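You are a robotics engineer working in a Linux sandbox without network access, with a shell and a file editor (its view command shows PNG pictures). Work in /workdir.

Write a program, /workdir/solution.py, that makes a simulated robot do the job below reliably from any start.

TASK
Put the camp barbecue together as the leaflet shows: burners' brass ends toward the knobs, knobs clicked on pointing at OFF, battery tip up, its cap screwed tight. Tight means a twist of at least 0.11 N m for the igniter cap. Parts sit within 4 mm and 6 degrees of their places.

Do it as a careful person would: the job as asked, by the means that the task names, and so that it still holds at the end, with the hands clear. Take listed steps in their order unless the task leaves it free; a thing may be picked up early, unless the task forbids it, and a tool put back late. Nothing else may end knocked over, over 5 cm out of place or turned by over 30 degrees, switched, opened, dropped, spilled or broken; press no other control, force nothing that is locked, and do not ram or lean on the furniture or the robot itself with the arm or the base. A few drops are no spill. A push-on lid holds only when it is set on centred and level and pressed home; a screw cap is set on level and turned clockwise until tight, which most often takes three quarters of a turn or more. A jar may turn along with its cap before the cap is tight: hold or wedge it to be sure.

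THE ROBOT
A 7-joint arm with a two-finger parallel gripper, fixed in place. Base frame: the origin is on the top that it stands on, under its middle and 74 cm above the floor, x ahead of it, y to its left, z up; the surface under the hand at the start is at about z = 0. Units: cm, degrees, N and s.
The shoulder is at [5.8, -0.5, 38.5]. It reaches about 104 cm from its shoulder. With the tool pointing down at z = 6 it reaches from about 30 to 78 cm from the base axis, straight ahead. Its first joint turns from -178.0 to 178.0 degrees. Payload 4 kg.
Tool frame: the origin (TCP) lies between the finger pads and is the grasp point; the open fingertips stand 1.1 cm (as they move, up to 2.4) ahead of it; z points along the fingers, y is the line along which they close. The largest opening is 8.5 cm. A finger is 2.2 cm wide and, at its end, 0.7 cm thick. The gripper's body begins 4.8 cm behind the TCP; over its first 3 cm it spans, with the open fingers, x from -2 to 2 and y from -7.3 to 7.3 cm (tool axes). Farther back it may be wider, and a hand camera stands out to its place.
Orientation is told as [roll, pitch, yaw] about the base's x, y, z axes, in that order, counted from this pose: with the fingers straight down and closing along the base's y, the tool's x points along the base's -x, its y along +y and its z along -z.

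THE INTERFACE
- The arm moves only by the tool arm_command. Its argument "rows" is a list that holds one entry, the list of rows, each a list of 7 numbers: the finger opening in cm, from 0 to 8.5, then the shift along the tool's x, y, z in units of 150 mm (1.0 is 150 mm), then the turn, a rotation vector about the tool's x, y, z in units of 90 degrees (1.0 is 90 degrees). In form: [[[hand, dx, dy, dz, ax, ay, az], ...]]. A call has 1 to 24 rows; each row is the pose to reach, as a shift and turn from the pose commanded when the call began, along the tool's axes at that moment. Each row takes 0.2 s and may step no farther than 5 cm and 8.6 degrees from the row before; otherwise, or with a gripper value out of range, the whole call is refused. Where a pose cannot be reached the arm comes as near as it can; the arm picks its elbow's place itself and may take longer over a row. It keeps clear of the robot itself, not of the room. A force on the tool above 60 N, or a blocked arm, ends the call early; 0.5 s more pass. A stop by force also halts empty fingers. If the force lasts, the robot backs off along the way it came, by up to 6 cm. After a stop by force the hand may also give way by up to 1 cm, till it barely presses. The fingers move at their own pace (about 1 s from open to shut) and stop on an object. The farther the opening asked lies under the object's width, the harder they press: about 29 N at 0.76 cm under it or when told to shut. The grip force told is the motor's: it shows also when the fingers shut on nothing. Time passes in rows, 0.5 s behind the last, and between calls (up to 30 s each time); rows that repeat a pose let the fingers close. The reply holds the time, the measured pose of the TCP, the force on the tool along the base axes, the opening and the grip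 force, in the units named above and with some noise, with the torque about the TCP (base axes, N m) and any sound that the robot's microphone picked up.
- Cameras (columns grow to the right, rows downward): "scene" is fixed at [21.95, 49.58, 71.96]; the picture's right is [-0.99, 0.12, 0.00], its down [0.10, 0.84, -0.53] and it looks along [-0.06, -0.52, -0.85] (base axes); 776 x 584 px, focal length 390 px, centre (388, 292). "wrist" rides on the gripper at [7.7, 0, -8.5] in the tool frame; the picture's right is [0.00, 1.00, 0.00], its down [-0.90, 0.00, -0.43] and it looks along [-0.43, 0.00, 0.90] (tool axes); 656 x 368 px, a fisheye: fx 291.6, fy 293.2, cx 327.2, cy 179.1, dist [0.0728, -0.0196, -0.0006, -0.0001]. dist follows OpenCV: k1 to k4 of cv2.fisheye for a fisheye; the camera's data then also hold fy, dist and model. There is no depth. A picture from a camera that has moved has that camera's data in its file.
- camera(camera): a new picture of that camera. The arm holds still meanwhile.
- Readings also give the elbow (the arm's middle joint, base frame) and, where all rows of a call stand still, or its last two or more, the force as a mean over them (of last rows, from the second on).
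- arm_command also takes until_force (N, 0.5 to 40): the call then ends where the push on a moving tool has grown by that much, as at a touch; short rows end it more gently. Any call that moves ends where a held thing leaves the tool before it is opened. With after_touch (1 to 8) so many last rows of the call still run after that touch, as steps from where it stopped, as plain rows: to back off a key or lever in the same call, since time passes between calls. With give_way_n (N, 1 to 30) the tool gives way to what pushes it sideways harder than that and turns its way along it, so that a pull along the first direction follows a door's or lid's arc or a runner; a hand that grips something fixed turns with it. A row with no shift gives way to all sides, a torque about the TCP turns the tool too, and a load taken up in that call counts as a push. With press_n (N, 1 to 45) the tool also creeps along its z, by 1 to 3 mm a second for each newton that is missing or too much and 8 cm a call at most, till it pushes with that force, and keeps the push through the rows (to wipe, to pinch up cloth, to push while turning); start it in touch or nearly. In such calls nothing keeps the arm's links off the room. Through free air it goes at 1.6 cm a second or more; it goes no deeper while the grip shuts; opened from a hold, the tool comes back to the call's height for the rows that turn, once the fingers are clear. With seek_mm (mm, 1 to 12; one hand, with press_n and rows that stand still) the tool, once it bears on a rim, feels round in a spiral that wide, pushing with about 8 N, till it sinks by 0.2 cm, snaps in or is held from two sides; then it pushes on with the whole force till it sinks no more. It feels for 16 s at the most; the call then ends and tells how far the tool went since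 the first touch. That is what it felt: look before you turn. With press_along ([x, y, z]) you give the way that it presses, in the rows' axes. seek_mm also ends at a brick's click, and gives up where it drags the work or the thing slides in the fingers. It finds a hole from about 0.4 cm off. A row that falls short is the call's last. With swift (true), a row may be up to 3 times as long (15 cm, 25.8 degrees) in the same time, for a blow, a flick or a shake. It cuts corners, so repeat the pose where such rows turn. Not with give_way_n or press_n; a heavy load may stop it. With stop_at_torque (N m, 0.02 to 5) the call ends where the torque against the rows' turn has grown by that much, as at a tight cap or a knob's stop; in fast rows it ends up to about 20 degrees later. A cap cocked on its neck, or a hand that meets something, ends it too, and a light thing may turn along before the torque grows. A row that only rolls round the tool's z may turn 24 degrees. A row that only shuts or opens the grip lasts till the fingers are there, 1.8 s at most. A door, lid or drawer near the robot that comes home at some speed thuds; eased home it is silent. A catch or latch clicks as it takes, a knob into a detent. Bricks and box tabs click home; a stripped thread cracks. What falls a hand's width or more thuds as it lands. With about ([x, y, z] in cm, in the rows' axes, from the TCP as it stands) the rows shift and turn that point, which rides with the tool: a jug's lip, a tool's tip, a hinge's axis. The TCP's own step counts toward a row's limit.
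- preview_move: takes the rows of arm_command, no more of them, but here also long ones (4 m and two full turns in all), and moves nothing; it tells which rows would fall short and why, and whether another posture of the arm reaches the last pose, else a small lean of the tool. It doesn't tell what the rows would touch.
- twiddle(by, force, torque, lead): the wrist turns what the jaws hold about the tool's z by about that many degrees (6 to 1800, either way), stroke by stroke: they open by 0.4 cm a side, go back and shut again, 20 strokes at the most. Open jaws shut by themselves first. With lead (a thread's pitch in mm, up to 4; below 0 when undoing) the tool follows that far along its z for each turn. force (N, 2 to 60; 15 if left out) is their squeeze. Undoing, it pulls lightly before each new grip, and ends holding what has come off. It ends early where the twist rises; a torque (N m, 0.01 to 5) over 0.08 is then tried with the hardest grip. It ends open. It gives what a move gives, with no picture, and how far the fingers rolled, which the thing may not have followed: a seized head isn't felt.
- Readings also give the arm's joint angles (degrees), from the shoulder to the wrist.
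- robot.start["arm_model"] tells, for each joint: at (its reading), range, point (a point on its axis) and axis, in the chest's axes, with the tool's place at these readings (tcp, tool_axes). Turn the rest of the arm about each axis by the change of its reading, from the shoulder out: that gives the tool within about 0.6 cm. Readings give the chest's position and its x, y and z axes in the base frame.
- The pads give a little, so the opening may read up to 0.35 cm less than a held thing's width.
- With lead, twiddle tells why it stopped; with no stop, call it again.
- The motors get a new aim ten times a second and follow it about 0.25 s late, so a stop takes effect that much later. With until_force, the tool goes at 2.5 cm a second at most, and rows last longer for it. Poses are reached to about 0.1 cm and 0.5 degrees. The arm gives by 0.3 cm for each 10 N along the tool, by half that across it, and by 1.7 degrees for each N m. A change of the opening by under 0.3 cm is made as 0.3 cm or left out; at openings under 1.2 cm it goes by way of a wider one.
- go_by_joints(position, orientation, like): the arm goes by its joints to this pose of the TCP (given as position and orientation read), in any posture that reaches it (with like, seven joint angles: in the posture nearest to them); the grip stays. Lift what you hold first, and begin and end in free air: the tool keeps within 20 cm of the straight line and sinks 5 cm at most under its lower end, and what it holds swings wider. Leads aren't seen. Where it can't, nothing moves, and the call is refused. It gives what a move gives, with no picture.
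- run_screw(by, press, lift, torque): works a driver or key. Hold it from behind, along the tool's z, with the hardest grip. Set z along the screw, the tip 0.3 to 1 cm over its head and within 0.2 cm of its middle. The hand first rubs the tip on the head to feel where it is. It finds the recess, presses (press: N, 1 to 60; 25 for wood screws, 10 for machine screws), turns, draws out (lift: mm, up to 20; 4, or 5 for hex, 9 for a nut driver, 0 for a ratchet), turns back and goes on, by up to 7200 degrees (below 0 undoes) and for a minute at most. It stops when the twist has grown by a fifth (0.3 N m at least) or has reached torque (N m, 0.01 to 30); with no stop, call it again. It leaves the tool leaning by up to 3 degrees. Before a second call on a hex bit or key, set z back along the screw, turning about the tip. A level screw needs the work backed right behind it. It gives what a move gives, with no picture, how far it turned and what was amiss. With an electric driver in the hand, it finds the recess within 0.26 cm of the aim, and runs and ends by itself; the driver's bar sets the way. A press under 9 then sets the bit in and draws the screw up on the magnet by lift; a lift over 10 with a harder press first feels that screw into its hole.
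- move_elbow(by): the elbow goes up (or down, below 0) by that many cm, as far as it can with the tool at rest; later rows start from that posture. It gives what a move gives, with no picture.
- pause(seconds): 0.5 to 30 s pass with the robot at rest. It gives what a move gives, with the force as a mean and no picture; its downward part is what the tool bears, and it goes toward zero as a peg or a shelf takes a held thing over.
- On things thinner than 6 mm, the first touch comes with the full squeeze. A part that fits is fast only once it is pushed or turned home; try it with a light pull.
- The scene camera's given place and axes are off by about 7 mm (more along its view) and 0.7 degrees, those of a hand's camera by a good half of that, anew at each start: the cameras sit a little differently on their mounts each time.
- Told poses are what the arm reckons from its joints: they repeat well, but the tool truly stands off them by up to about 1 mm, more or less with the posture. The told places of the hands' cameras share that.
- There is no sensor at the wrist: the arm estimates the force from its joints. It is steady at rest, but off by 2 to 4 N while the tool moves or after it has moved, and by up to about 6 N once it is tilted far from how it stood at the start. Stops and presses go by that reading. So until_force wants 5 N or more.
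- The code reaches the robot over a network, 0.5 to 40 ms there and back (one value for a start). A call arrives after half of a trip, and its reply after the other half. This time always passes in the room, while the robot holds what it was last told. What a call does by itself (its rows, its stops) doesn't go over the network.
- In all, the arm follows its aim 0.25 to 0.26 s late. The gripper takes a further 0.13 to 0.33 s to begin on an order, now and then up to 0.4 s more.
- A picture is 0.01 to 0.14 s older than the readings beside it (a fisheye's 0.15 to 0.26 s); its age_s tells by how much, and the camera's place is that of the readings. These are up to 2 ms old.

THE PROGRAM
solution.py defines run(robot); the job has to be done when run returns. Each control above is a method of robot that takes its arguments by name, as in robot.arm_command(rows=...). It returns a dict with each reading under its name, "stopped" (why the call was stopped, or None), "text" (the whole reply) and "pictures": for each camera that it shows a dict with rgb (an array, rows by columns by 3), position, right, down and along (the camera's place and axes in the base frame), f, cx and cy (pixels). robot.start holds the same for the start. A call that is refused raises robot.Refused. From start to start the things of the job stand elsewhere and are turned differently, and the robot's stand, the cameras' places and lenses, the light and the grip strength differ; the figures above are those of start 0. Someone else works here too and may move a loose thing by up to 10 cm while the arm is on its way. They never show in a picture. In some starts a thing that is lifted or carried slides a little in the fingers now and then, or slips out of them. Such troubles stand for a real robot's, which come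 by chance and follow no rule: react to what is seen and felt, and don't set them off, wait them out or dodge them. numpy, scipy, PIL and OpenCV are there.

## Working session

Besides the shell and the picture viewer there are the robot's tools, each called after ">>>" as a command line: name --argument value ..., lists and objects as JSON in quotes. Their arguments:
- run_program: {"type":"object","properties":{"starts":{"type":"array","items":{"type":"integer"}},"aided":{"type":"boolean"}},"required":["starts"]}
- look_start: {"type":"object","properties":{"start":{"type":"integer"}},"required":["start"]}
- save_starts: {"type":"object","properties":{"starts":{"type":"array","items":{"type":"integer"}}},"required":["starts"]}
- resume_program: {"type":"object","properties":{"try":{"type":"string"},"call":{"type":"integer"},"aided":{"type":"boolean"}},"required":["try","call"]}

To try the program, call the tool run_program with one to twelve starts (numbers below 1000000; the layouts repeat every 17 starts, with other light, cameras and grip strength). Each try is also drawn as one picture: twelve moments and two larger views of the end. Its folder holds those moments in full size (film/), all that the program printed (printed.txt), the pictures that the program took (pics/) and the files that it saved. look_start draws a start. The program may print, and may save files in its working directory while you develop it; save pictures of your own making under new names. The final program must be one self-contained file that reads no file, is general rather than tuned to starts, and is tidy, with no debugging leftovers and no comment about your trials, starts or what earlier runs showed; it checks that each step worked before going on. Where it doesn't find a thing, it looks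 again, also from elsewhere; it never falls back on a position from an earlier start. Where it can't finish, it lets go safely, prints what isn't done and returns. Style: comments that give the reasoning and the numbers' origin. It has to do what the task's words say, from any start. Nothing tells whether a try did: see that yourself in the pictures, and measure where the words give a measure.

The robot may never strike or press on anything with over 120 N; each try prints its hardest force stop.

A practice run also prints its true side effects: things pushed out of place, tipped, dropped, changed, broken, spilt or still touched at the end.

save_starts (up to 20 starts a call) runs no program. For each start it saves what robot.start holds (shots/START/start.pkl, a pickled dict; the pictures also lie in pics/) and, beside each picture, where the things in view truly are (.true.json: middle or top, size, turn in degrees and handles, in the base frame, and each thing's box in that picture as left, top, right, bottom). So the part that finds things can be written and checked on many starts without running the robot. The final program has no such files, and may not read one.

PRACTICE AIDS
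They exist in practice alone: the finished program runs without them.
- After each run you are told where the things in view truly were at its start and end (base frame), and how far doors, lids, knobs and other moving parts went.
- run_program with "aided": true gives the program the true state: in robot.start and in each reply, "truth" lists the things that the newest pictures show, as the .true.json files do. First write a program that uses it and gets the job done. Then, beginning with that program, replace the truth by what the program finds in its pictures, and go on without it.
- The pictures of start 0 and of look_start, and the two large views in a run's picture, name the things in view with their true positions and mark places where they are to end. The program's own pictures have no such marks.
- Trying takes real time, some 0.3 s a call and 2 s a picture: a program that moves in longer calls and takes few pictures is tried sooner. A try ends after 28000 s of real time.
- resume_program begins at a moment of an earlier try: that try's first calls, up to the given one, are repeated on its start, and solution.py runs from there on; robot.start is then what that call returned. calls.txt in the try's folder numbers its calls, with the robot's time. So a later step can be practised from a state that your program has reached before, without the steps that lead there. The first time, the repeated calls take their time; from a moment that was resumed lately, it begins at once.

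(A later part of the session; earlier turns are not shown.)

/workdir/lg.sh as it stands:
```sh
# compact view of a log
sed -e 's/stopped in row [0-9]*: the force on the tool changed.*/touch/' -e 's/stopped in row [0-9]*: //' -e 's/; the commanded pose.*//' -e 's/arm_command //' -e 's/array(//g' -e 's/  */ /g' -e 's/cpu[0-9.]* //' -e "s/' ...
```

```bash
cd /workdir; ls; wc -l src/*; sh lg.sh runs/030_start11 200 | head -150
```

```text
base.py
c2.py
cam.py
dev.py
final.py
h.py
lg.sh
mk.sh
old
ov.py
pics
runs
shots
solution.py
src
start0
t.py
t2.py
t3.py
tl.py
tmp
tune.py
vp.py
  202 src/a_geom.py
   65 src/b_shapes.py
  187 src/c_view.py
  182 src/d_kinds.py
  136 src/e_arm.py
  508 src/f_job.py
  101 src/m0.py
   33 src/x_collect.py
   26 src/x_drop.py
   23 src/x_survey.py
   79 src/z_debug.py
 1542 total
 fit measure_barbecue [-0.18 -0.84 0.69 0.08 -0.07 0.84 0.18 0.18 0.52] 0.49
 measure_barbecue #20 t41 [ 44.06 -2.22 0. 0. 0. 134.69] [ 0.08 -0.07 0.84 0.18 0.18 0.52]
 TRUTH
 survey #41 t67 grate[-54.2 -11.8 123.4] flame[ 59.1 -23. 68.1] flame[ 45.5 -16.7 0.2] flame[ 38.4 -14.7 173.4] knob[ -10.4 -25.4 -121.3] gridd[-23.1 -18.2 178.9] grate[-34.6 -14.4 177.1] knob[ -3.1 -
 inspect #45 t79 burner [ 32.2 -15.8 -5.3] TRUE
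SABOTAGE burner 0
 plan #45 t79 None
SABOTAGE failed TypeError("'NoneType' object is not subscriptable")
 withdraw #48 t84 cpu0.0
 survey #69 t109 burne1[ 26.6 -18.1 3.7] burne3[ 21. -16.8 3.3] burne1[ 32.3 -15.8 -3.5] [-40.8 17.7 8. ]
SABOTAGED 69
 plan #69 t109 None
 inspect #79 t128 burner [ 21. -16.8 1.8] TRUE
 plan #79 t128 ('burner', [ 21. , -16.8, 1.8]), 'w2.2 at[ 0. -2.] yaw90 tilt0', [-9. , 0. , 4.5, 0. , 6. , 0. ]))
 descend #85 t138 -0.02 [-0.4, -0.9, 1.1]
 truth v23 burner tube [ 0.01 0.05 -0.03] tilt 0
 fit measure_held [ 0.07 -0. -0.04 0.01 -0.04 -0.06] 0.21
 take #90 t143 2.2 35.7
 truth v24 burner tube [-0.07 -0.15 0.17] tilt 6
 fit measure_held [ 0.06 0.01 -0.11 -0.08 -0.6 -0.06] 0.27
 fit track_barbecue [-0.04 -0.04 0.01] 0.48
 100 {uf: 6} [51.62, -7.07, 7.11] 2.2 touch
 descend #100 t160 0.14 [0.9, -0.3, -0.1]
 truth v25 burner tube [ 0.01 -0.02 0. 0.31] tilt 0
 fit check_seat [ 0.26 0.07 -0.02 0.1 0.05 -1.98] 0.17
 install #106 t166 ===== 1
SABOTAGE failed ValueError('min() iterable argument is empty')
 withdraw #109 t169 cpu0.0
 survey #130 t196 burne3[ 26.6 -18.1 2.1] burne1[ 32.3 -15.9 -3.5] [-40.8 17.7 6. ]
SABOTAGED 130
 plan #130 t196 None
 inspect #140 t216 burner [ 26.6 -18. 2.4] TRUE
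 plan #140 t216 ('burner', [ 26.6, -18. , 2.4]), 'w2.2 at[0. 0.] yaw90 tilt0', [0. , 0. , 4.4, 0. , 0. , 0. ]))
 descend #147 t226 -0.05 [1.2, -0.8, 0.8]
 truth v36 burner tube [ 0.04 0.03 -0.02] tilt 0
 fit measure_held [ 0.02 0. -0.01 -0.04 0.02 0.08] 0.24
 take #152 t231 2.2 36.6
 153 {} [38.22, 29.33, 13.64] 0.0 the held thing left the tool
!! SETBACK install 153 the held thing left the tool
 withdraw #157 t237 cpu0.0
 fit measure_barbecue [ 0.03 0.48 0.24 -0.02 0.03 -0.01 0.08 0.06 -0.21] 0.47
 measure_barbecue #176 t271 [ 44.11 -2.24 0. 0. 0. 134.93] [ 0.06 -0.04 0.83 0.26 0.24 0.31]
 TRUTH er tube[-8.9 0. 5.2]y0t0
 survey #197 t298 burne1[ 32.2 -16. -3.4] burne[ 27. -18.2 5.7] [-40.8 18. 6. ]
 plan #197 t298 ('burner', [ 27. , -18.2, 5.7]), 'w2.2 at[0. 0.] yaw-90 tilt0', [0. , 0. , 4.4, 0. , 0. , 0. ]))
 inspect #215 t351 burner [ 26.9 -18.2 6.8] TRUE
 plan #215 t351 ('burner', [ 26.9, -18.2, 6.8]), 'w2.2 at[0. 0.] yaw-90 tilt0', [0. , 0. , 4.4, 0. , 0. , 0. ]))
 descend #222 t362 0.04 [1.1, -0.5, 0.2]
 truth v51 burner tube [-0.06 -0.02 -0.01] tilt 0
 fit measure_held [-0.03 0.01 -0.02 -0.09 0.21 -0.12] 0.36
 take #227 t366 2.2 35.6
 228 {} [37.99, 29.67, 11.84] 0.0 the held thing left the tool
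!! SETBACK install 228 the held thing left the tool
 withdraw #232 t373 cpu0.0
 fit measure_barbecue [ 0.05 0.51 2.1 -0.05 0.02 -0.01 0.02 0.13 -0.09] 0.47
 measure_barbecue #249 t401 [ 44.11 -2.24 0. 0. 0. 135.03] [ 0.01 -0.02 0.82 0.27 0.36 0.23]
 TRUTH er tube[-8.9 0. 5.2]y-0t0 er tube[ 29.7 -18. 0.8]y178t180
 survey #270 t428 [-40.8 18. 6. ]
!! SETBACK install 270 no burner is to be seen [ 67.41 -21.3 29.98] 8.52
 withdraw #273 t438 cpu0.0
 fit measure_barbecue [ 0.08 0.5 1.65 0.14 0. 0.03 -0.01 -0.32 0.29] 0.48
 measure_barbecue #289 t468 [ 44.09 -2.22 0. 0. 0. 134.68] [ 0.16 -0.02 0.84 0.27 0.04 0.51]
 TRUTH er tube[-9. 0. 5.2]y0t0 er tube[ 29.8 -17.8 0.8]y178t180
 survey #307 t491 [-40.8 18. 2. ]
!! SETBACK install 307 no burner is to be seen [ 79.98 -25.77 30.06] 8.52
 withdraw #310 t502 cpu0.0
 fit measure_barbecue [ 0.04 0.52 2.12 -0.08 -0.02 -0. -0.03 0.17 -0.08] 0.47
 measure_barbecue #327 t534 [ 44.09 -2.24 0. 0. 0. 134.79] [ 0.08 -0.03 0.84 0.24 0.21 0.44]
 TRUTH er tube[-9. -0. 5.2]y0t0 er tube[ 29.8 -17.9 0.8]y178t180
 survey #348 t560 [-40.4 18. 6. ]
!! SETBACK install 348 no burner is to be seen [ 73.68 -23.63 29.98] 8.52
 withdraw #351 t569 cpu0.0
 fit measure_barbecue [ 0.06 0.5 -0.09 0.04 -0.06 0. -0.11 -0.1 0.06] 0.46
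 measure_barbecue #368 t600 [ 44.08 -2.23 0. 0. 0. 134.7 ] [ 0.12 -0.09 0.84 0.13 0.11 0.5 ]
 TRUTH er tube[-9. -0. 5.2]y0t0 er tube[ 29.8 -17.8 0.8]y178t180
 survey #389 t626 [-40.8 17.7 8. ]
!! SETBACK install 389 no burner is to be seen [ 73.64 -23.58 30.08] 8.52
 withdraw #392 t635 cpu0.0
 fit measure_barbecue [ 0.05 0.5 1.94 -0.02 0.08 -0.02 0.15 0.05 0.09] 0.47
 measure_barbecue #409 t665 [ 44.08 -2.24 0. 0. 0. 134.64] [ 0.1 -0.01 0.83 0.28 0.16 0.58]
 TRUTH er tube[-9. -0. 5.2]y0t0 er tube[ 29.8 -17.8 0.8]y178t180
 survey #430 t691 [-40.8 17.7 8. ]
!! SETBACK install 430 no burner is to be seen [ 67.28 -21.51 30.06] 8.52
 withdraw #433 t700 cpu0.0
 fit measure_barbecue [ 0.06 0.5 0.25 -0.02 0. -0. -0.05 0.05 -0.23] 0.48
 measure_barbecue #450 t731 [ 44.09 -2.25 0. 0. 0. 134.89] [ 0.08 -0.01 0.82 0.23 0.21 0.35]
 TRUTH er tube[-9. 0. 5.2]y0t0 er tube[ 29.8 -17.9 0.8]y178t180
 survey #468 t753 [-41.1 18. 2. ]
!! SETBACK install 468 no burner is to be seen [ 80.06 -25.69 30.06] 8.52
 withdraw #471 t762 cpu0.0
 fit measure_barbecue [ 0.04 0.47 -0.04 -0.01 -0.04 0. -0.02 0.02 0.04] 0.48
 measure_barbecue #488 t791 [ 44.11 -2.24 0. 0. 0. 134.85] [ 0.07 -0.05 0.82 0.21 0.23 0.39]
 TRUTH er tube[-8.9 0. 5.2]y0t0 er tube[ 29.8 -17.9 0.8]y178t180
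 survey #509 t817 [-40.4 18. 6. ]
!! SETBACK install 509 no burner is to be seen [ 73.75 -23.54 30.06] 8.52
 withdraw #512 t827 cpu0.0
 fit measure_barbecue [ 0.09 0.5 0.03 -0.03 -0. 0.02 0.02 0.06 0. ] 0.48
 measure_barbecue #529 t858 [ 44.1 -2.23 0. 0. 0. 134.88] [ 0.04 -0.05 0.84 0.23 0.28 0.39]
 TRUTH er tube[-9. 0. 5.2]y0t0 er tube[ 29.8 -17.9 0.8]y178t180
 survey #550 t884 [-40.8 18. 6. ]
!! SETBACK install 550 no burner is to be seen [ 73.79 -23.59 29.88] 8.52
```

```bash
cd /workdir; cat src/f_job.py
```

```text
# ----------------------------------------------------------------------------------------------
# The job.
# ----------------------------------------------------------------------------------------------

OVERHEAD = 31  # the fingers pass over the leaflet, which at 26.5 cm is the tallest thing around
HOVER = 13  # a held part passes over the knobs that are already on, whose tops are at 12.5 cm
BACK = 3.5  # the tool comes and goes this far along its own axis, which frees the fingertips
ROOMY = 0.8  # four times the error of a measured pose: more room makes a grasp no safer
# Where to offer a part to its seat, try after try, in steps of about the seats' play.
FEELERS = [(0, 0), (0, 0), (0, 0.2), (0, -0.2), (0.2, 0), (-0.2, 0), (0, 0.4), (0, -0.4)]
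TRIES = 10  # for each step; pulling a part nearer or turning it over takes one, too


@dataclasses.dataclass(eq=False)
class Part:
    kind: Kind
    pose: np.ndarray


class Job:
    def __init__(self, robot):
        self.robot, self.arm = robot, Arm(robot)
        self.mount = MOUNT
        self.barbecue = None  # its pose
        self.fixed = [Thing(STAND, SAME)]
        self.loose = []  # parts on the table
        self.fitted = []  # parts in their seats, with poses in the barbecue's frame
        self.held = None  # the part in the hand, with its pose in the tool frame
        self.taken = []  # the parts that were picked up, as they lay
        self.tried = []  # the tool poses of the grasps so far; another go prefers another grasp
        self.troubled = set()  # kinds of which a part may have fallen over
        self.astray = True  # whether all has to be looked at afresh

    # Keeping clear.

    def obstacles(self, but=None):
        things = self.fixed + [Thing(part.kind.shape, part.pose) for part in self.loose if part is not but]
        if self.barbecue is not None:
            things += [Thing(BARBECUE, self.barbecue)]
            things += [Thing(part.kind.shape, self.barbecue @ part.pose) for part in self.fitted]
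        return things

    def room(self, tool, width, held=None, but=None):
        """How near the hand, and what it holds, comes to anything else."""
        moving, things = [Thing(hand(round(width, 1)), tool), Thing(WRIST, tool)], self.obstacles(but)
        if held:
            moving.append(Thing(held.kind.shape, tool @ held.pose))
            things.append(Thing(TABLE, SAME))
        return min((gap(one, other) for other in things for one in moving
                    if apart(tool, other.pose) < other.shape.radius + 40), default=3.0)

    def travel(self, goal, lowest=0.0):
        """Up, across and down again, no higher than it takes to pass everything by 1.5 cm."""
        arm = self.arm
        way = [arm.aim, *arm.sweep(goal), goal]
        slope = np.linspace(arm.aim[2, 3], goal[2, 3], len(way))
        for height in np.arange(max(lowest, slope.min()), 48, 1.0):
            path = [arm.drawn_in(at_height(pose, max(height, z))) for pose, z in zip(way, slope)]
            if all(self.room(pose, arm.width, self.held) > 1.5 for pose in path):
                arm.follow(path + [goal], step=2 if self.held else 4)
                return
        raise Setback("there is no free way")

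    # Looking.

    def look(self, *blinds):
        """A picture of the hand camera, taken once the arm has come to rest."""
        arm = self.arm
        arm.rest()
        picture = self.robot.camera(camera="wrist")["pictures"]["wrist"]
        return View(picture, arm.pose @ self.mount, [Thing(hand(round(arm.width, 1)), arm.pose), *blinds])

    def look_from(self, *poses, lowest=0.0):
        """A list of one view, from the first of the poses that will do; or of none."""
        self.arm.grip(WIDEST)
        for tool in poses:
            if self.arm.reaches(tool) and self.room(tool, WIDEST) > 1.6:
                self.travel(tool, lowest)
                self.arm.raise_elbow()
                return [self.look()]
        return []

    def look_down(self, pose, lowest=0.0):
        """Looks down from a pose, leaning the tool where reach or room ask for it."""
        return self.look_from(*(self.arm.leaned(pose @ DOWN, lean) for lean in (0, 10, -10, 20, -20, 30, 40)),
                              lowest=lowest)

    def spot_barbecue(self):
        """Finds the barbecue to a few centimetres, which is enough to aim the hand camera."""
        picture = self.robot.camera(camera="scene")["pictures"]["scene"]
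        pose = np.eye(4)
        pose[:3] = np.transpose([picture[key] for key in ("right", "down", "along", "position")])
        views = [View(picture, pose)]
        for bearing in (0, 40, -40, None):
            chart = Chart(views, shift(45, 0), (55, 70), 1.0)
            for pose, _ in chart.search(BARBECUE_PROBES, np.arange(0, 360, 6), 15, 0.55):
                return pose
            if bearing is not None:
                views = self.look_down(spin(z=bearing) @ shift(45, 0, 36) @ spin(z=180), OVERHEAD)
        raise Setback("the barbecue is not to be seen")

    def measure_barbecue(self):
        """Views from four sides give both the barbecue's pose and how the camera sits on the hand."""
        if self.barbecue is None:
            self.barbecue = self.spot_barbecue()
        views = []
        for x, y, z, yaw in ((0, -3, 30, -90), (-4, -4, 30, 0), (5, -4, 24, 180), (0, -8, 20, 90)):
            views += self.look_down(self.barbecue @ shift(x, y, z) @ spin(z=yaw), 0 if views else OVERHEAD)
            found = Chart(views, self.barbecue, (32, 32), 0.5).search(
                BARBECUE_PROBES, np.arange(0, 360, 2), 15, 0.5)
            if not found:
                self.barbecue = None
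                raise Setback("the barbecue is not where it seemed to be")
            self.barbecue = found[0][0]

        def place(numbers, view):
            return view.pose @ inv(view.pose @ nudge(numbers[3:])) @ slid(self.barbecue, numbers)

        numbers, share = fit(TOP, views, place, [2, 2, 3, 1, 1, 1, 2, 2, 2], (16, 12, 8, 5, 3, 2, 2))
        if share < 0.25:  # a true fit meets about half of the edges, a false one a tenth
            raise Setback("the barbecue's edges cannot be made out")
        self.barbecue, self.mount = slid(self.barbecue, numbers), self.mount @ nudge(numbers[3:])

    def recognise(self, kinds, chart, least=1.0):
        """The parts of these kinds on a chart, the surest first, measured in the nearest views."""
        finds = []
        for kind in [*kinds, *(fallen for kind in self.troubled & set(kinds) for fallen in kind.fallen)]:
            yaws = [0] if kind.turns is ROUND else np.arange(0, 360 / len(kind.turns), 30 / kind.shape.radius)
            for spot, score in chart.search(kind.probes, yaws, 2.5, min(least, kind.least)):
                points = apply(spot, kind.shape.points[::5])
                views = sorted(chart.views,
                               key=lambda view: apart(view.pose, spot) - 100 * view.shows(points).mean())
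                for pose in (spot @ spin(z=yaw) for yaw in kind.guesses):
                    numbers, share = fit(kind.shape, views[:3], lambda numbers, _: slid(pose, numbers),
                                         [1, 1, 0.01 if kind.turns is ROUND else 40], (9, 6, 4, 3, 2))
                    if share > 0.15:
                        finds.append((score + share / 4, Part(kind, slid(pose, numbers))))
        parts = []
        for _, part in sorted(finds, key=lambda find: -find[0]):
            # Of two finds that overlap, the weaker one is a misreading of the stronger.
            core = apply(part.pose, 0.8 * part.kind.shape.points)
            if not (any(other.kind.shape.spans(apply(inv(other.pose), core)) for other in parts)
                    or any(other.shape.distance(apply(inv(other.pose), core)).min() < 0
                           for other in self.fixed + [Thing(BARBECUE, self.barbecue)])):
                parts.append(part)
        return parts

    def survey(self, offset=0):
        """Looks along the table and notes all that lies on it."""
        views = []
        for x, y in ((26, -2), (52, -22), (26, -24), (0, -24), (-24, -22), (-44, -22), (-36, -6)):
            views += self.look_down(self.barbecue @ shift(x + offset, y + offset / 2, 30) @ spin(z=90))
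        for view in views:
            view.blinds.append(Thing(BARBECUE, self.barbecue))
        chart = Chart(views, self.barbecue @ shift(3, -6), (85, 42), 0.33)
        for pose, _ in chart.search(LEAFLET_PROBES, np.arange(-40, 41, 2), 50, 0.75)[:1]:
            self.fixed[1:] = [Thing(LEAFLET, pose)]
        self.loose = []
        missing = collections.Counter(kind for kind, _ in STEPS[len(self.fitted):])
        for part in self.recognise(missing, chart):
            if missing[part.kind.upright]:
                missing[part.kind.upright] -= 1
                self.loose.append(part)

    def inspect(self, part, *tools):
        """Measures a part from close by: if it can, from above the tool pose that will take it."""
        kind = part.kind.upright
        tools += tuple(self.arm.leaned(part.pose @ spin(z=yaw) @ DOWN, lean)
                       for lean in (0, 20, -20) for yaw in (90, -90, 0))
        vantages = [pose for tool in tools for back in (12, 16, 20, 9)
                    for pose in (tool @ shift(z=-back), shift(z=back) @ tool @ shift(z=-BACK))]
        views = self.look_from(*vantages)
        if kind in self.troubled and kind.fallen:  # how it lies shows best from the sides
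            for side in (10, -10):
                views += self.look_from(*(pose @ shift(y=side) for pose in vantages))
        size = 2 * kind.shape.radius + 3
        for seen in self.recognise([kind], Chart(views, part.pose, (size, size), 0.25), least=0.5):
            if apart(seen.pose, part.pose) < 1.5:
                part.kind, part.pose = seen.kind, seen.pose
                if part.kind in (BURNERS, FLIPPED_BURNERS) and kind in self.troubled:
                    part.kind = BURNERS if any(shows_holes(view, part.pose) for view in views) else FLIPPED_BURNERS
                return
        raise Setback(f"the {kind.name} is no longer where it lay")

    def measure_held(self, view, grasp):
        tool, held = self.arm.pose, self.held
        numbers, _ = fit(held.kind.shape, [view], lambda numbers, _: tool @ nudge(numbers) @ held.pose,
                         grasp.play, (32, 24, 14, 8, 5, 3, 2)[0 if held.kind.long else 2:])
        held.pose = nudge(numbers) @ held.pose

    def track_barbecue(self, view):
        """Seen in one picture with the held part, the arm's own error drops out."""
        view.blinds.append(Thing(self.held.kind.shape, self.arm.pose @ self.held.pose))
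        numbers, share = fit(TOP, [view], lambda numbers, _: slid(self.barbecue, numbers),
                             [0.1, 0.1, 0.1], (8, 5, 3, 2))
        if share < 0.1:
            raise Setback("the barbecue has moved")
        return slid(self.barbecue, numbers)

    def check_seat(self, kind, seat):
        """Looks at a part that was let go. Gives its pose if it is not in its seat."""
        arm = self.arm
        arm.follow([arm.drawn_in(at_height(arm.aim, 21))])
        arm.grip(WIDEST)
        pose = self.barbecue @ seat @ shift(z=-THREAD * (kind is CAPS))
        numbers, share = fit(kind.shape, [self.look(Thing(BARBECUE, self.barbecue))],
                             lambda numbers, _: pose @ nudge(numbers), [0.5, 0.5, 0.3, 2, 2, 10])
        if share < 0.05:  # even a flame guard, dark in the dark firebox, shows twice that
            raise Setback(f"the {kind.name} is not to be seen in its seat")
        if np.linalg.norm(numbers[:3]) > 0.4 or np.linalg.norm(numbers[3:]) > 5:
            return pose @ nudge(numbers)
        return None

    # Planning.

    def reaches(self, *tools):
        """A tool that leans far keeps its wrist near the barbecue: what stands farther off is not known."""
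        return self.arm.reaches(*tools) and all(
            apart(tool @ shift(*self.arm.wrist), self.barbecue) < 62 for tool in tools if tilt(tool) < 145)

    def access(self, part, pose, grasp, least=0.1):
        """The hand's room in taking a part that lies in this pose; 0 if it is under `least`."""
        tool, room = pose @ grasp.pose, ROOMY
        way = [tool] + [shift(z=z) @ tool @ shift(z=-BACK) for z in (0, 4, 8)]
        for step in way:
            if room > least:
                room = min(room, self.room(step, grasp.opening, but=part))
        return room if room > least and self.reaches(way[0], way[-1]) else 0

    def plan(self, parts, grasps, placing):
        """Which part to take, how to hold it and where to put it: roomy first, then upright."""
        best, plan = -np.inf, None
        for part, grasp in itertools.product(parts, sorted(grasps, key=lambda grasp: grasp.cost)):
            repeats = sum(np.abs(part.pose @ grasp.pose - tool).max() < 0.4 for tool in self.tried)
            cost = grasp.cost + 0.3 * repeats
            room = self.access(part, part.pose, grasp, max(best + cost, 0.1))
            place = placing(part, grasp) if room else None
            if place is not None and room - cost - tilt(place) / 40 > best:
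                best, plan = room - cost - tilt(place) / 40, (part, grasp, place)
        return plan

    def seating(self, seat, part, grasp):
        """The pose, in the barbecue's frame, in which to lower a part so that the hand has room.

        Beside a wall the part is rolled a little away from it and settles when it is let go."""
        def awkwardness(turn):
            if part.kind.turns is ROUND:  # the camera to the front, where it sees most
                return abs(wrap(heading(spin(z=turn) @ grasp.pose) - 90))
            return abs(wrap(heading(self.barbecue) + turn - heading(part.pose)))

        rolls = (0, 3, 6, 9, 12) if part.kind.long else [0]
        for roll, turn in itertools.product(rolls, sorted(part.kind.turns, key=awkwardness)):
            place = seat @ part.kind.shape.grounded(spin(y=-np.sign(seat[0, 3]) * roll) @ spin(z=turn))
            tool = shift(z=part.kind.drop) @ self.barbecue @ place @ grasp.pose
            if (all(self.room(shift(z=z) @ tool, grasp.release) > 0.2 for z in (0, 2, 4))
                    and self.arm.reaches(tool)):
                return place
        return None

    def clearing(self, part, grasp):
        """A free spot on the table to lay a part on: where it lies now, or where a long one lay.

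        If this grasp cannot set the part upright, the spot has to allow one that can."""
        kind = part.kind
        tools, laid = laying(kind.shape, grasp)
        wanted = [other for other in kind.grasps if other.turn is not None] or kind.grasps[:1]
        for origin in [part] + [other for other in self.taken if other.kind.long]:
            for yaw in sorted(ROUND, key=lambda yaw: abs(wrap(yaw))):
                spot = at_height(origin.pose, 0) @ spin(z=yaw)
                way = [spot @ tool for tool in tools]
                way += [shift(z=BACK) @ way[0], way[-1] @ shift(z=-BACK)]
                if (all(gap(Thing(kind.shape, spot @ laid), other) > 1.5 for other in self.obstacles(but=part))
                        and all(self.room(tool, grasp.release, but=part) > 0.5 for tool in way)
                        and self.reaches(*way)
                        and (grasp.turn is not None or any(self.access(part, spot, other, 0.7) for other in wanted))):
                    return spot
        return None

    def way_up(self, tool):
        """Where to lift the held part from: under an overhang it is first drawn aside."""
        def room(pose):
            return min(self.room(shift(z=z) @ pose, self.arm.width, self.held) for z in (0, 2, 4, 6, 8))

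        asides = (shift(far * cos(way), far * sin(way)) @ tool for far in (2.5, 5) for way in ROUND)
        return tool if room(tool) > 0.3 else next((pose for pose in asides if room(pose) > ROOMY), tool)

    def landing(self, part):
        """The nearest spot within reach where the part has room whichever way it may turn."""
        disc = Shape(rod(part.kind.shape.radius, (0, 3), sides=12), spacing=2)
        for far, way in itertools.product(range(5, 45, 2), range(0, 360, 10)):
            spot = shift(far * cos(way), far * sin(way)) @ shift(*part.pose[:3, 3])
            if (self.arm.reaches(shift(*2 * self.arm.outward(spot)) @ spot @ spin(z=180) @ DOWN)
                    and apart(spot, SAME) < apart(part.pose, SAME)
                    and all(gap(Thing(disc, spot), other) > 0.3 for other in self.obstacles(but=part))):
                return spot
        raise Setback(f"there is nowhere to pull the {part.kind.name} to")

    # Handling.

    def drag(self, part):
        """Pulls a grate that is too far off for a grasp nearer, with the fingertips between its bars."""
        arm = self.arm
        pull = self.landing(part)[:3, 3] - part.pose[:3, 3]
        across, along, _ = -arm.outward(part.pose) @ part.pose[:3, :3]
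        # Where the bars run toward the robot, the fingers straddle one; else they share a slot.
        straddle = abs(along) > 0.5
        opening = BARS / abs(along) - 0.7 if straddle else 0
        lead = apply(part.pose, (np.sign(across) * BARS * (1 if straddle else 1.5), 5 * along, 0))
        corner = shift(-1.1, 0, fingertip(opening))

        def fingers_at(spot, z):
            """The fingertips' lower edge at a spot, leaning no more than reach asks."""
            x, y, _ = outward = arm.outward(shift(*spot))
            facing = shift(*spot[:2], z) @ spin(z=np.degrees(np.arctan2(-y, -x)))
            for lean in range(10, 56, 5):
                tool = facing @ spin(y=lean) @ DOWN @ inv(corner)
                if arm.reaches(shift(*outward) @ tool):
                    return tool
            raise Setback(f"the {part.kind.name} is out of reach")

        arm.grip(opening)
        self.travel(fingers_at(lead, 4))
        arm.settle(fingers_at(lead, 2))
        arm.follow([fingers_at(lead, 0.3)], step=0.25, until_force=6)
        # Should they have met a bar, 0.4 cm of the arm's give (12 N) drops them into the next slot.
        z = max((arm.pose @ corner)[2, 3] - 0.4, 0.3)
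        path = [fingers_at(lead + way, z) for way in np.linspace(0 * pull, pull + 3 * unit(pull), 16)]
        arm.follow(itertools.takewhile(lambda tool: self.room(tool, opening, but=part) > 1.5, path), step=1)
        arm.follow([shift(z=BACK) @ arm.aim], step=1)

    def holds(self, grasp):
        return abs(self.arm.width - grasp.width) < 0.17 + 0.05 * grasp.width

    def take(self, part, grasp):
        arm, tool = self.arm, part.pose @ grasp.pose
        arm.grip(grasp.opening)
        self.loose.remove(part)
        over = tool @ shift(z=-BACK)
        self.travel(over)
        arm.settle(over)
        self.tried.append(tool)
        if self.descend(tool, 0) > 0.3:
            raise Setback(f"the fingers met something on their way to the {part.kind.name}")
        arm.grip(0)
        if not self.holds(grasp):
            raise Setback(f"the fingers did not close on the {part.kind.name}")
        # The pads centre the part between them; any other miss of the arm stays in the grip.
        x, _, z = apply(inv(arm.pose), tool[:3, 3])
        self.held = Part(part.kind, shift(x, 0, z) @ inv(grasp.pose))
        self.taken.append(part)
        arm.follow([over], step=1)
        self.measure_held(self.look(), grasp)
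        arm.follow([self.way_up(over)], step=1)

    def descend(self, tool, beyond, slack=0.3):
        """Feels its way to a pose, or `beyond` cm under it. Tells how far above it the tool stopped."""
        arm = self.arm
        for _ in range(2):  # the force reading is rough, so an early stop is tried again
            near = arm.aim[2, 3] < tool[2, 3] + 2
            if near or not arm.follow([shift(z=1.5) @ tool if beyond else tool], step=0.5, until_force=7):
                arm.follow([shift(z=-beyond) @ tool], step=0.2, until_force=6)
            if arm.pose[2, 3] < tool[2, 3] + slack:
                break
        return arm.pose[2, 3] - tool[2, 3]

    def line_up(self, grasp, place):
        """Holds the part over its place and looks at both. Tells where the place is."""
        arm, held = self.arm, self.held
        hover = at_height(self.barbecue @ place, HOVER) @ inv(held.pose)
        # A long part's end is lost against the firebox; it shows well over the deck or the table.
        ahead = shift(*5 * unit(hover[:3, 0] * [1, 1, 0])) @ hover
        self.travel(ahead if held.kind.long and arm.reaches(ahead) else hover)
        arm.raise_elbow()
        view = self.look()
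        if not self.holds(grasp):
            raise Setback(f"the {held.kind.name} slipped out")
        self.measure_held(view, grasp)
        return self.track_barbecue(view) @ place

    def lower(self, grasp, place):
        """Brings the held part to its seat, where the fingers still hold it."""
        arm, held = self.arm, self.held
        slack = 0.35 + held.kind.drop  # a part that has missed its seat stands 0.4 cm higher or more
        for feeler in FEELERS:
            seat = shift(*self.barbecue[:3, :2] @ feeler) @ self.line_up(grasp, place)
            arm.follow([at_height(seat, HOVER) @ inv(held.pose)], step=2)
            arm.settle(at_height(seat, 12 if held.kind is CAPS else 11.3) @ inv(held.pose))
            height = self.descend(seat @ inv(held.pose), 0.8, slack)
            if self.click_on(height) if held.kind is KNOBS else height < slack:
                return
            arm.follow([at_height(arm.aim @ held.pose, HOVER) @ inv(held.pose)], step=1)
        raise Setback(f"the {held.kind.name} does not go into its seat")

    def click_on(self, height):
        """A knob's bore has next to no play, so it feels for its stem. It snaps on at 15 to 20 N."""
        arm = self.arm
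        arm.sounds = ""
        arm.press(22, **({"seek_mm": 5} if height > 0.35 else {}))
        if "snap" not in arm.sounds and (arm.pose @ self.held.pose)[2, 3] < 10.3:
            arm.press(30)
        return "snap" in arm.sounds

    def screw_tight(self):
        """The thread has a 2 mm lead and about three turns; 0.2 N m is well over what is asked."""
        arm = self.arm
        self.held = None
        for _ in range(4):
            stopped = arm.note(self.robot.twiddle(by=540, force=20, torque=0.2, lead=2))
            arm.aim, arm.opening = arm.pose, arm.width
            if stopped and "rose to the torque" in stopped:
                return
        raise Setback("the cap does not come tight")

    def let_go(self, opening):
        arm = self.arm
        arm.grip(opening)
        self.held = None
        arm.follow([arm.drawn_in(arm.aim @ shift(z=-BACK))], step=1)

    def rearrange(self, part):
        """Turns a fallen part toward upright, or moves a part to where the hand gets at it better."""
        arm = self.arm
        plan = self.plan([part], part.kind.grasps, self.clearing)
        if not plan:
            raise Setback(f"there is no room for the fingers at the {part.kind.name}")
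        _, grasp, spot = plan
        self.take(part, grasp)
        first, *rest = spot @ laying(part.kind.shape, grasp)[0]
        self.travel(shift(z=BACK) @ first)
        self.descend(first, 0)
        arm.follow(rest, step=1)
        self.let_go(grasp.release)

    def withdraw(self):
        """Puts a held part back where it came from and takes the hand up, clear of everything."""
        arm = self.arm
        arm.rest()
        if self.held and arm.width > 0.12:
            arm.follow([arm.drawn_in(shift(z=BACK) @ arm.aim)], step=1)
            tool = self.taken[-1].pose @ inv(self.held.pose)
            self.travel(tool @ shift(z=-BACK))
            self.descend(tool, 0.5)
        self.let_go(min(max(arm.width + 0.8, 1.3), WIDEST))
        arm.follow([arm.drawn_in(at_height(arm.aim, max(arm.aim[2, 3], 22)))])

    # The steps.

    def install(self, kind, seat):
        """One go at a step. Tells whether it is done, for a go may only make a part ready."""
        parts = sorted((part for part in self.loose if part.kind.upright is kind),
                       key=lambda part: apart(part.pose, self.barbecue))
        if not parts:
            raise Setback(f"no {kind.name} is to be seen")
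        seating = functools.partial(self.seating, seat)
        plan = self.plan([part for part in parts if part.kind is kind], kind.grasps, seating)
        part = plan[0] if plan else parts[0]
        if plan or kind is not GRATES:  # a grate that is out of reach cannot be looked at from above
            self.inspect(part, *([part.pose @ plan[1].pose] if plan else []))
        for _ in range(3):
            plan = part.kind is kind and self.plan([part], kind.grasps, seating)
            if not plan:
                (self.drag if kind is GRATES else self.rearrange)(part)
                self.survey()
                return False
            _, grasp, place = plan
            self.take(part, grasp)
            self.lower(grasp, place)
            if kind is CAPS:
                self.screw_tight()
            self.let_go(grasp.release)
            part = Part(kind, self.check_seat(kind, seat))
            if part.pose is None:
                self.fitted.append(Part(kind, seat))
                return True
            if kind in (CAPS, KNOBS):
                break
            self.loose.append(part)
        raise Setback(f"the {kind.name} does not sit as it should")

    def manage(self, kind, seat):
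        """Does a step, looking afresh after each setback. Tells whether it got done."""
        for attempt in range(TRIES):
            try:
                if self.astray:
                    if self.barbecue is not None:
                        self.withdraw()
                    self.measure_barbecue()
                    self.survey((0, 0, 6, -6)[attempt % 4])
                    self.astray = False
                if self.install(kind, seat):
                    return True
            except (Setback, self.robot.Refused) as setback:
                print(f"Looking again, since {setback}")
                self.astray = True
                self.troubled.add(kind)
        return False


def run(robot):
    job = Job(robot)
    if all(job.manage(kind, seat) for kind, seat in STEPS):
        print("The barbecue is put together.")
    else:
        print("Not done: " + ", ".join(kind.name for kind, _ in STEPS[len(job.fitted):]))
    try:
        job.withdraw()
    except (Setback, robot.Refused) as setback:
        print(f"The hand may not be clear, since {setback}")
```

```bash
cd /workdir; cat src/a_geom.py src/b_shapes.py
```

```text
import collections
import copy
import dataclasses
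import functools
import itertools

import cv2
import numpy as np
from scipy.spatial import ConvexHull
from scipy.spatial.transform import Rotation

# ----------------------------------------------------------------------------------------------
# Poses are 4 x 4 matrices; lengths are in cm and angles in degrees.
# ----------------------------------------------------------------------------------------------

inv = np.linalg.inv
SAME = np.eye(4)
DOWN = np.diag([-1.0, 1.0, -1.0, 1.0])  # the tool at roll, pitch and yaw 0


def shift(x=0.0, y=0.0, z=0.0):
    pose = np.eye(4)
    pose[:3, 3] = x, y, z
    return pose


def spin(x=0.0, y=0.0, z=0.0):
    """The turn by this rotation vector."""
    pose = np.eye(4)
    pose[:3, :3] = cv2.Rodrigues(np.radians(np.array([x, y, z], float)))[0]
    return pose


def nudge(six):
    return shift(*six[:3]) @ spin(*six[3:6])


def turn_of(pose):
    return Rotation.from_matrix(pose[:3, :3]).as_rotvec(degrees=True)


def apply(pose, points):
    return np.asarray(points, float) @ pose[:3, :3].T + pose[:3, 3]


def at_height(pose, z):
    return shift(z=z - pose[2, 3]) @ pose


def slid(pose, numbers):
    """The pose moved in its own level plane: by x, by y and by a yaw."""
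    return pose @ shift(*numbers[:2]) @ spin(z=numbers[2])


def about(point, turn):
    return shift(*point) @ turn @ shift(*-np.asarray(point))


def heading(pose):
    """The yaw, read from the y axis: the closing line of the tool, the length of a part."""
    return np.degrees(np.arctan2(-pose[0, 1], pose[1, 1]))


def tilt(pose):
    return np.degrees(np.arccos(np.clip(pose[2, 2], -1, 1)))


def apart(a, b):
    """The level distance between two poses."""
    return np.linalg.norm(a[:2, 3] - b[:2, 3])


def wrap(angle):
    return (angle + 180) % 360 - 180


def unit(vectors):
    return vectors / (np.linalg.norm(vectors, axis=-1, keepdims=True) + 1e-9)


def sin(angle):
    return np.sin(np.radians(angle))


def cos(angle):
    return np.cos(np.radians(angle))


# ----------------------------------------------------------------------------------------------
# Shapes. One model of each thing serves to find it, to measure it and to keep clear of it.
# ----------------------------------------------------------------------------------------------

COLOURS = ["wood", "red", "white", "dark", "brass", "blue", "grey"]


class Prism:
    """A convex outline drawn out along one axis. A round one shows no creases on its side."""

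    def __init__(self, outline, axis, span, colour=None, rounded=False):
        outline = np.array(outline, float)
        outline = outline[ConvexHull(outline).vertices]
        sides = np.roll(outline, -1, axis=0) - outline
        normals = np.insert(unit(sides[:, ::-1] * [1, -1]), axis, 0, axis=1)
        low, high = (np.insert(outline, axis, end, axis=1) for end in span)
        along = np.eye(3)[axis]
        self.colour = colour
        self.normals = np.vstack([normals, -along, along])
        self.offsets = (np.vstack([low, high]) @ self.normals.T).max(axis=0)
        self.edges = []  # two ends, the normals of the two faces, whether it is rounded off
        for i, normal in enumerate(normals):
            j = (i + 1) % len(normals)
            self.edges += [(low[i], low[j], normal, -along, False),
                           (high[i], high[j], normal, along, False),
                           (low[j], high[j], normal, normals[j], rounded)]

    def moved(self, pose):
        prism, turn = copy.copy(self), pose[:3, :3]
        prism.normals = self.normals @ turn.T
        prism.offsets = self.offsets + prism.normals @ pose[:3, 3]
        prism.edges = [(apply(pose, a), apply(pose, b), turn @ left, turn @ right, rounded)
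                       for a, b, left, right, rounded in self.edges]
        return prism

    def distance(self, points):
        """Below zero inside; outside it is never more than the true distance."""
        return (points @ self.normals.T - self.offsets).max(axis=-1)

    def hides(self, eye, points, margin):
        """Whether the line of sight to each point passes within `margin` of the prism."""
        room = self.offsets + margin - self.normals @ eye
        rate = (points - eye) @ self.normals.T
        share = room / np.where(np.abs(rate) < 1e-9, 1e-9, rate)
        enter = np.where(rate <= -1e-9, share, 0).max(axis=-1)
        leave = np.where(rate > -1e-9, share, 1).min(axis=-1)
        return enter < leave


def box(x, y, z, colour=None):
    return Prism(list(itertools.product(x, y)), 2, sorted(z), colour)


def rod(radius, z, colour=None, at=(0, 0), sides=24):
    angles = np.arange(sides) * 360 / sides
    return Prism(np.c_[cos(angles), sin(angles)] * radius + at, 2, z, colour, rounded=True)


def bar(half_profile, y, colour=None):
    """A prism along y; its profile, in x and z, is the same on both sides."""
    return Prism([(side * x, z) for x, z in half_profile for side in (1, -1)], 1, y, colour)


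class Shape:
    """Prisms that make up a thing, with points about `spacing` apart along their edges."""

    def __init__(self, *prisms, spacing=0.5):
        self.prisms, self.spacing = prisms, spacing
        samples = []
        for prism in prisms:
            colour = COLOURS.index(prism.colour) if prism.colour else -1
            for a, b, left, right, rounded in prism.edges:
                count = int(np.ceil(np.linalg.norm(b - a) / spacing))
                points = a + np.outer((np.arange(count) + 0.5) / count, b - a)
                for other in prisms:  # where prisms of one colour join, there is no edge
                    if other is not prism and other.colour == prism.colour:
                        for way in (2 * left - right, 2 * right - left):
                            points = points[other.distance(points + 0.01 * way) > 0]
                facts = [*unit(b - a), *left, *right, rounded, colour]
                samples.append(np.c_[points, np.tile(facts, (len(points), 1))])
        samples = np.vstack(samples)
        self.points, self.tangents, self.left, self.right = np.split(samples[:, :12], 4, axis=1)
        self.rounded, self.colours = samples[:, 12] > 0, samples[:, 13].astype(int)
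        self.bounds = self.points.min(axis=0), self.points.max(axis=0)
        self.radius = np.linalg.norm(self.points[:, :2], axis=1).max()

    def grounded(self, pose):
        """The pose, raised or lowered until the shape just touches the plane z = 0."""
        return shift(z=-apply(pose, self.points)[:, 2].min()) @ pose

    def fallen(self, turn):
        """The shape as it lies on the table after this turn, centred on the origin."""
        points = apply(turn, self.points)
        pose = self.grounded(shift(*-(points.min(axis=0) + points.max(axis=0)) / 2) @ turn)
        return Shape(*(prism.moved(pose) for prism in self.prisms), spacing=self.spacing)

    def distance(self, points):
        return np.min([prism.distance(points) for prism in self.prisms], axis=0)

    def spans(self, points):
        """Whether any of the points lies within the shape's bounding box."""
        return np.all((points > self.bounds[0]) & (points < self.bounds[1]), axis=1).any()

    def hides(self, eye, points, margin):
        return np.any([prism.hides(eye, points, margin) for prism in self.prisms], axis=0)

    def edges_seen_from(self, eye):
        """The numbers of the edge points that show from there, and which lie between two faces that show."""
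        left = np.sum((eye - self.points) * self.left, axis=1) > 0
        right = np.sum((eye - self.points) * self.right, axis=1) > 0
        facing = np.flatnonzero(np.where(self.rounded, left ^ right, left | right) & (self.colours >= 0))
        return facing[~self.hides(eye, self.points[facing], -0.02)], left & right


TUBE_PROFILE = [(0.62, 0), (1.09, 0.5), (1.09, 1.08), (0.62, 1.58)]
TUBE = Shape(bar(TUBE_PROFILE, (-5.22, 7.3), "white"), bar(TUBE_PROFILE, (-7.3, -5.22), "brass"))
GUARD = Shape(*(Prism([(s * x, z) for x, z in sheet], 1, (-8.1, 8.1), "grey") for s in (1, -1)
                for sheet in ([(2.2, 0), (2.2, 0.9), (2.05, 0.9), (2.05, 0)],
                              [(2.2, 0.9), (0, 2.1), (0, 1.93), (2.2, 0.73)])))
GRIDDLE = Shape(box((-4.37, 4.37), (-8.77, 8.77), (0, 0.4), "dark"),
                *(box((s * 4.08, s * 4.37), (-8.77, 8.77), (0, 2.13), "dark") for s in (1, -1)),
                *(box((-4.37, 4.37), (s * 8.5, s * 8.77), (0, 1.15), "dark") for s in (1, -1)))
BARS = 2.07
GRATE = Shape(*(box((x - 0.24, x + 0.24), (-8.79, 8.79), (0.05, 1.03), "dark")
                for x in np.linspace(-4.14, 4.14, 5)),
              *(box((-4.38, 4.38), (s * 8.22, s * 8.79), (0.05, 1.03), "dark") for s in (1, -1)))
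BATTERY = Shape(rod(0.69, (0, 3.3), "blue"), rod(0.69, (3.3, 4.76)), rod(0.69, (4.76, 4.78), "grey"))
THREAD = 0.6
CAP = Shape(rod(1.5, (0, 2.6), "dark"), rod(0.83, (2.6, 2.92), "red"))
KNOB = Shape(rod(1.69, (0, 1.13), "dark"), bar([(0.6, 1.13), (0.54, 2.67)], (-1.62, 1.62), "dark"),
             box((-0.23, 0.23), (0.28, 1.56), (2.67, 2.69), "white"), spacing=0.25)
STEMS = [(x, -13.05) for x in (-10.5, -4.0, 2.5)]
WELL = (10.3, -13.05)
BARBECUE = Shape(
    box((-14.15, 14.15), (-16.75, -9.6), (0, 9.65)), box((-14, 14), (-9.5, 9.5), (0, 2.5)),
    *(box((-14.15, 14.15), (s * 9.0, s * 9.6), (0, 10.4)) for s in (1, -1)),
    *(box((s * 13.6, s * 14.15), (-9.6, 9.6), (0, 10.4)) for s in (1, -1)),
    *(rod(0.28, (9.65, 10.9), at=at, sides=4) for at in STEMS),
    rod(1.05, (9.65, 10.3), at=WELL, sides=8),
    box((14, 16.3), (-13.8, -12.3), (4, 6.5)),
    *(box((s * 14, s * 16.85), (-4.9, 4.9), (8, 9)) for s in (1, -1)), spacing=1)
RIM = [(s * (0.09 + 0.2 * sin(a)), 10.23 + 0.2 * cos(a)) for s in (1, -1) for a in (10, 35, 60, 90)]
TOP = Shape(
    box((-14.15, 14.15), (-16.73, -9.5), (9.64, 9.65), "red"),
    *(Prism(np.add(RIM, (s * 9.29, 0)), 0, (-13.6, 13.6), "red", rounded=True) for s in (1, -1)),
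    *(Prism(np.add(RIM, (s * 13.87, 0)), 1, (-9.6, 9.6), "red", rounded=True) for s in (1, -1)),
    *(rod(0.9, (9.65, 9.8), "white", at) for at in STEMS),
    rod(1.05, (9.65, 10.3), "dark", WELL))
LEAFLET = Shape(Prism([(-9.65, 0), (3.3, 26.5), (3.4, 26.5), (-9.55, 0)], 0, (-21, 21), "white"),
                Prism([(-9.5, 0), (3.4, 26.4), (9.65, 0)], 0, (-20.9, 20.9)), spacing=1.5)
TABLE = Shape(box((-150, 150), (-150, 150), (-20, 0)), spacing=100)
# The robot's own stand, in the base frame: foot, plate, first link and camera pole.
STAND = Shape(rod(12.5, (0, 4), sides=16), box((-10, 11.5), (-14, 21), (7.3, 10)),
              rod(5, (10, 45), at=(6, 0), sides=8), rod(4.5, (10, 70), at=(-6, 16), sides=8), spacing=1.5)
# Behind the hand, in the tool frame: the camera with its bracket, and the wrist.
WRIST = Shape(box((0, 10), (-2.5, 2.5), (-12, -7.5)), box((0, 9), (-4.5, 4.5), (-16.5, -12)),
              box((-5.5, -3), (-2.3, 2.3), (-11.5, -7.5)), rod(4.8, (-36, -14), sides=8), spacing=1.5)
WIDEST = 8.5


def fingertip(width):
    return 1.1 - 4.4 + np.sqrt(5.75 ** 2 - (width / 2 - 0.57) ** 2)


@functools.lru_cache(None)
def hand(width):
    inner, tip = width / 2, fingertip(width)
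    swing = np.degrees(np.arccos((inner - 0.57) / 5.75)) - 56.7
    y, z = 3.06 + 3.17 * cos(swing), -8.35 + 3.17 * sin(swing)
    finger = [(inner, tip), (inner + 0.7, tip), (inner + 1.15, tip - 1.2),
              (inner + 1.15, tip - 4), (inner, tip - 4)]
    links = [(inner + 0.1, tip - 3.9), (inner + 1.2, tip - 3.9), (inner + 3.2, tip - 4.7),
             (y + 0.7, z), (y + 0.3, z - 0.8), (0.7, -8.5)]
    knuckle = [(inner + 0.1, tip - 3.9), (inner + 1.3, tip - 3.9), (2, -8.5), (0.7, -8.5)]
    return Shape(*(Prism([(s * a, b) for a, b in outline], 0, (-half, half))
                   for s in (1, -1) for outline, half in ((finger, 1.1), (links, 1.3), (knuckle, 2.0))),
                 box((-2.0, 2.0), (-3.8, 3.8), (-8.7, -6.3)), rod(3.8, (-14, -8.7), sides=12), spacing=1)
```

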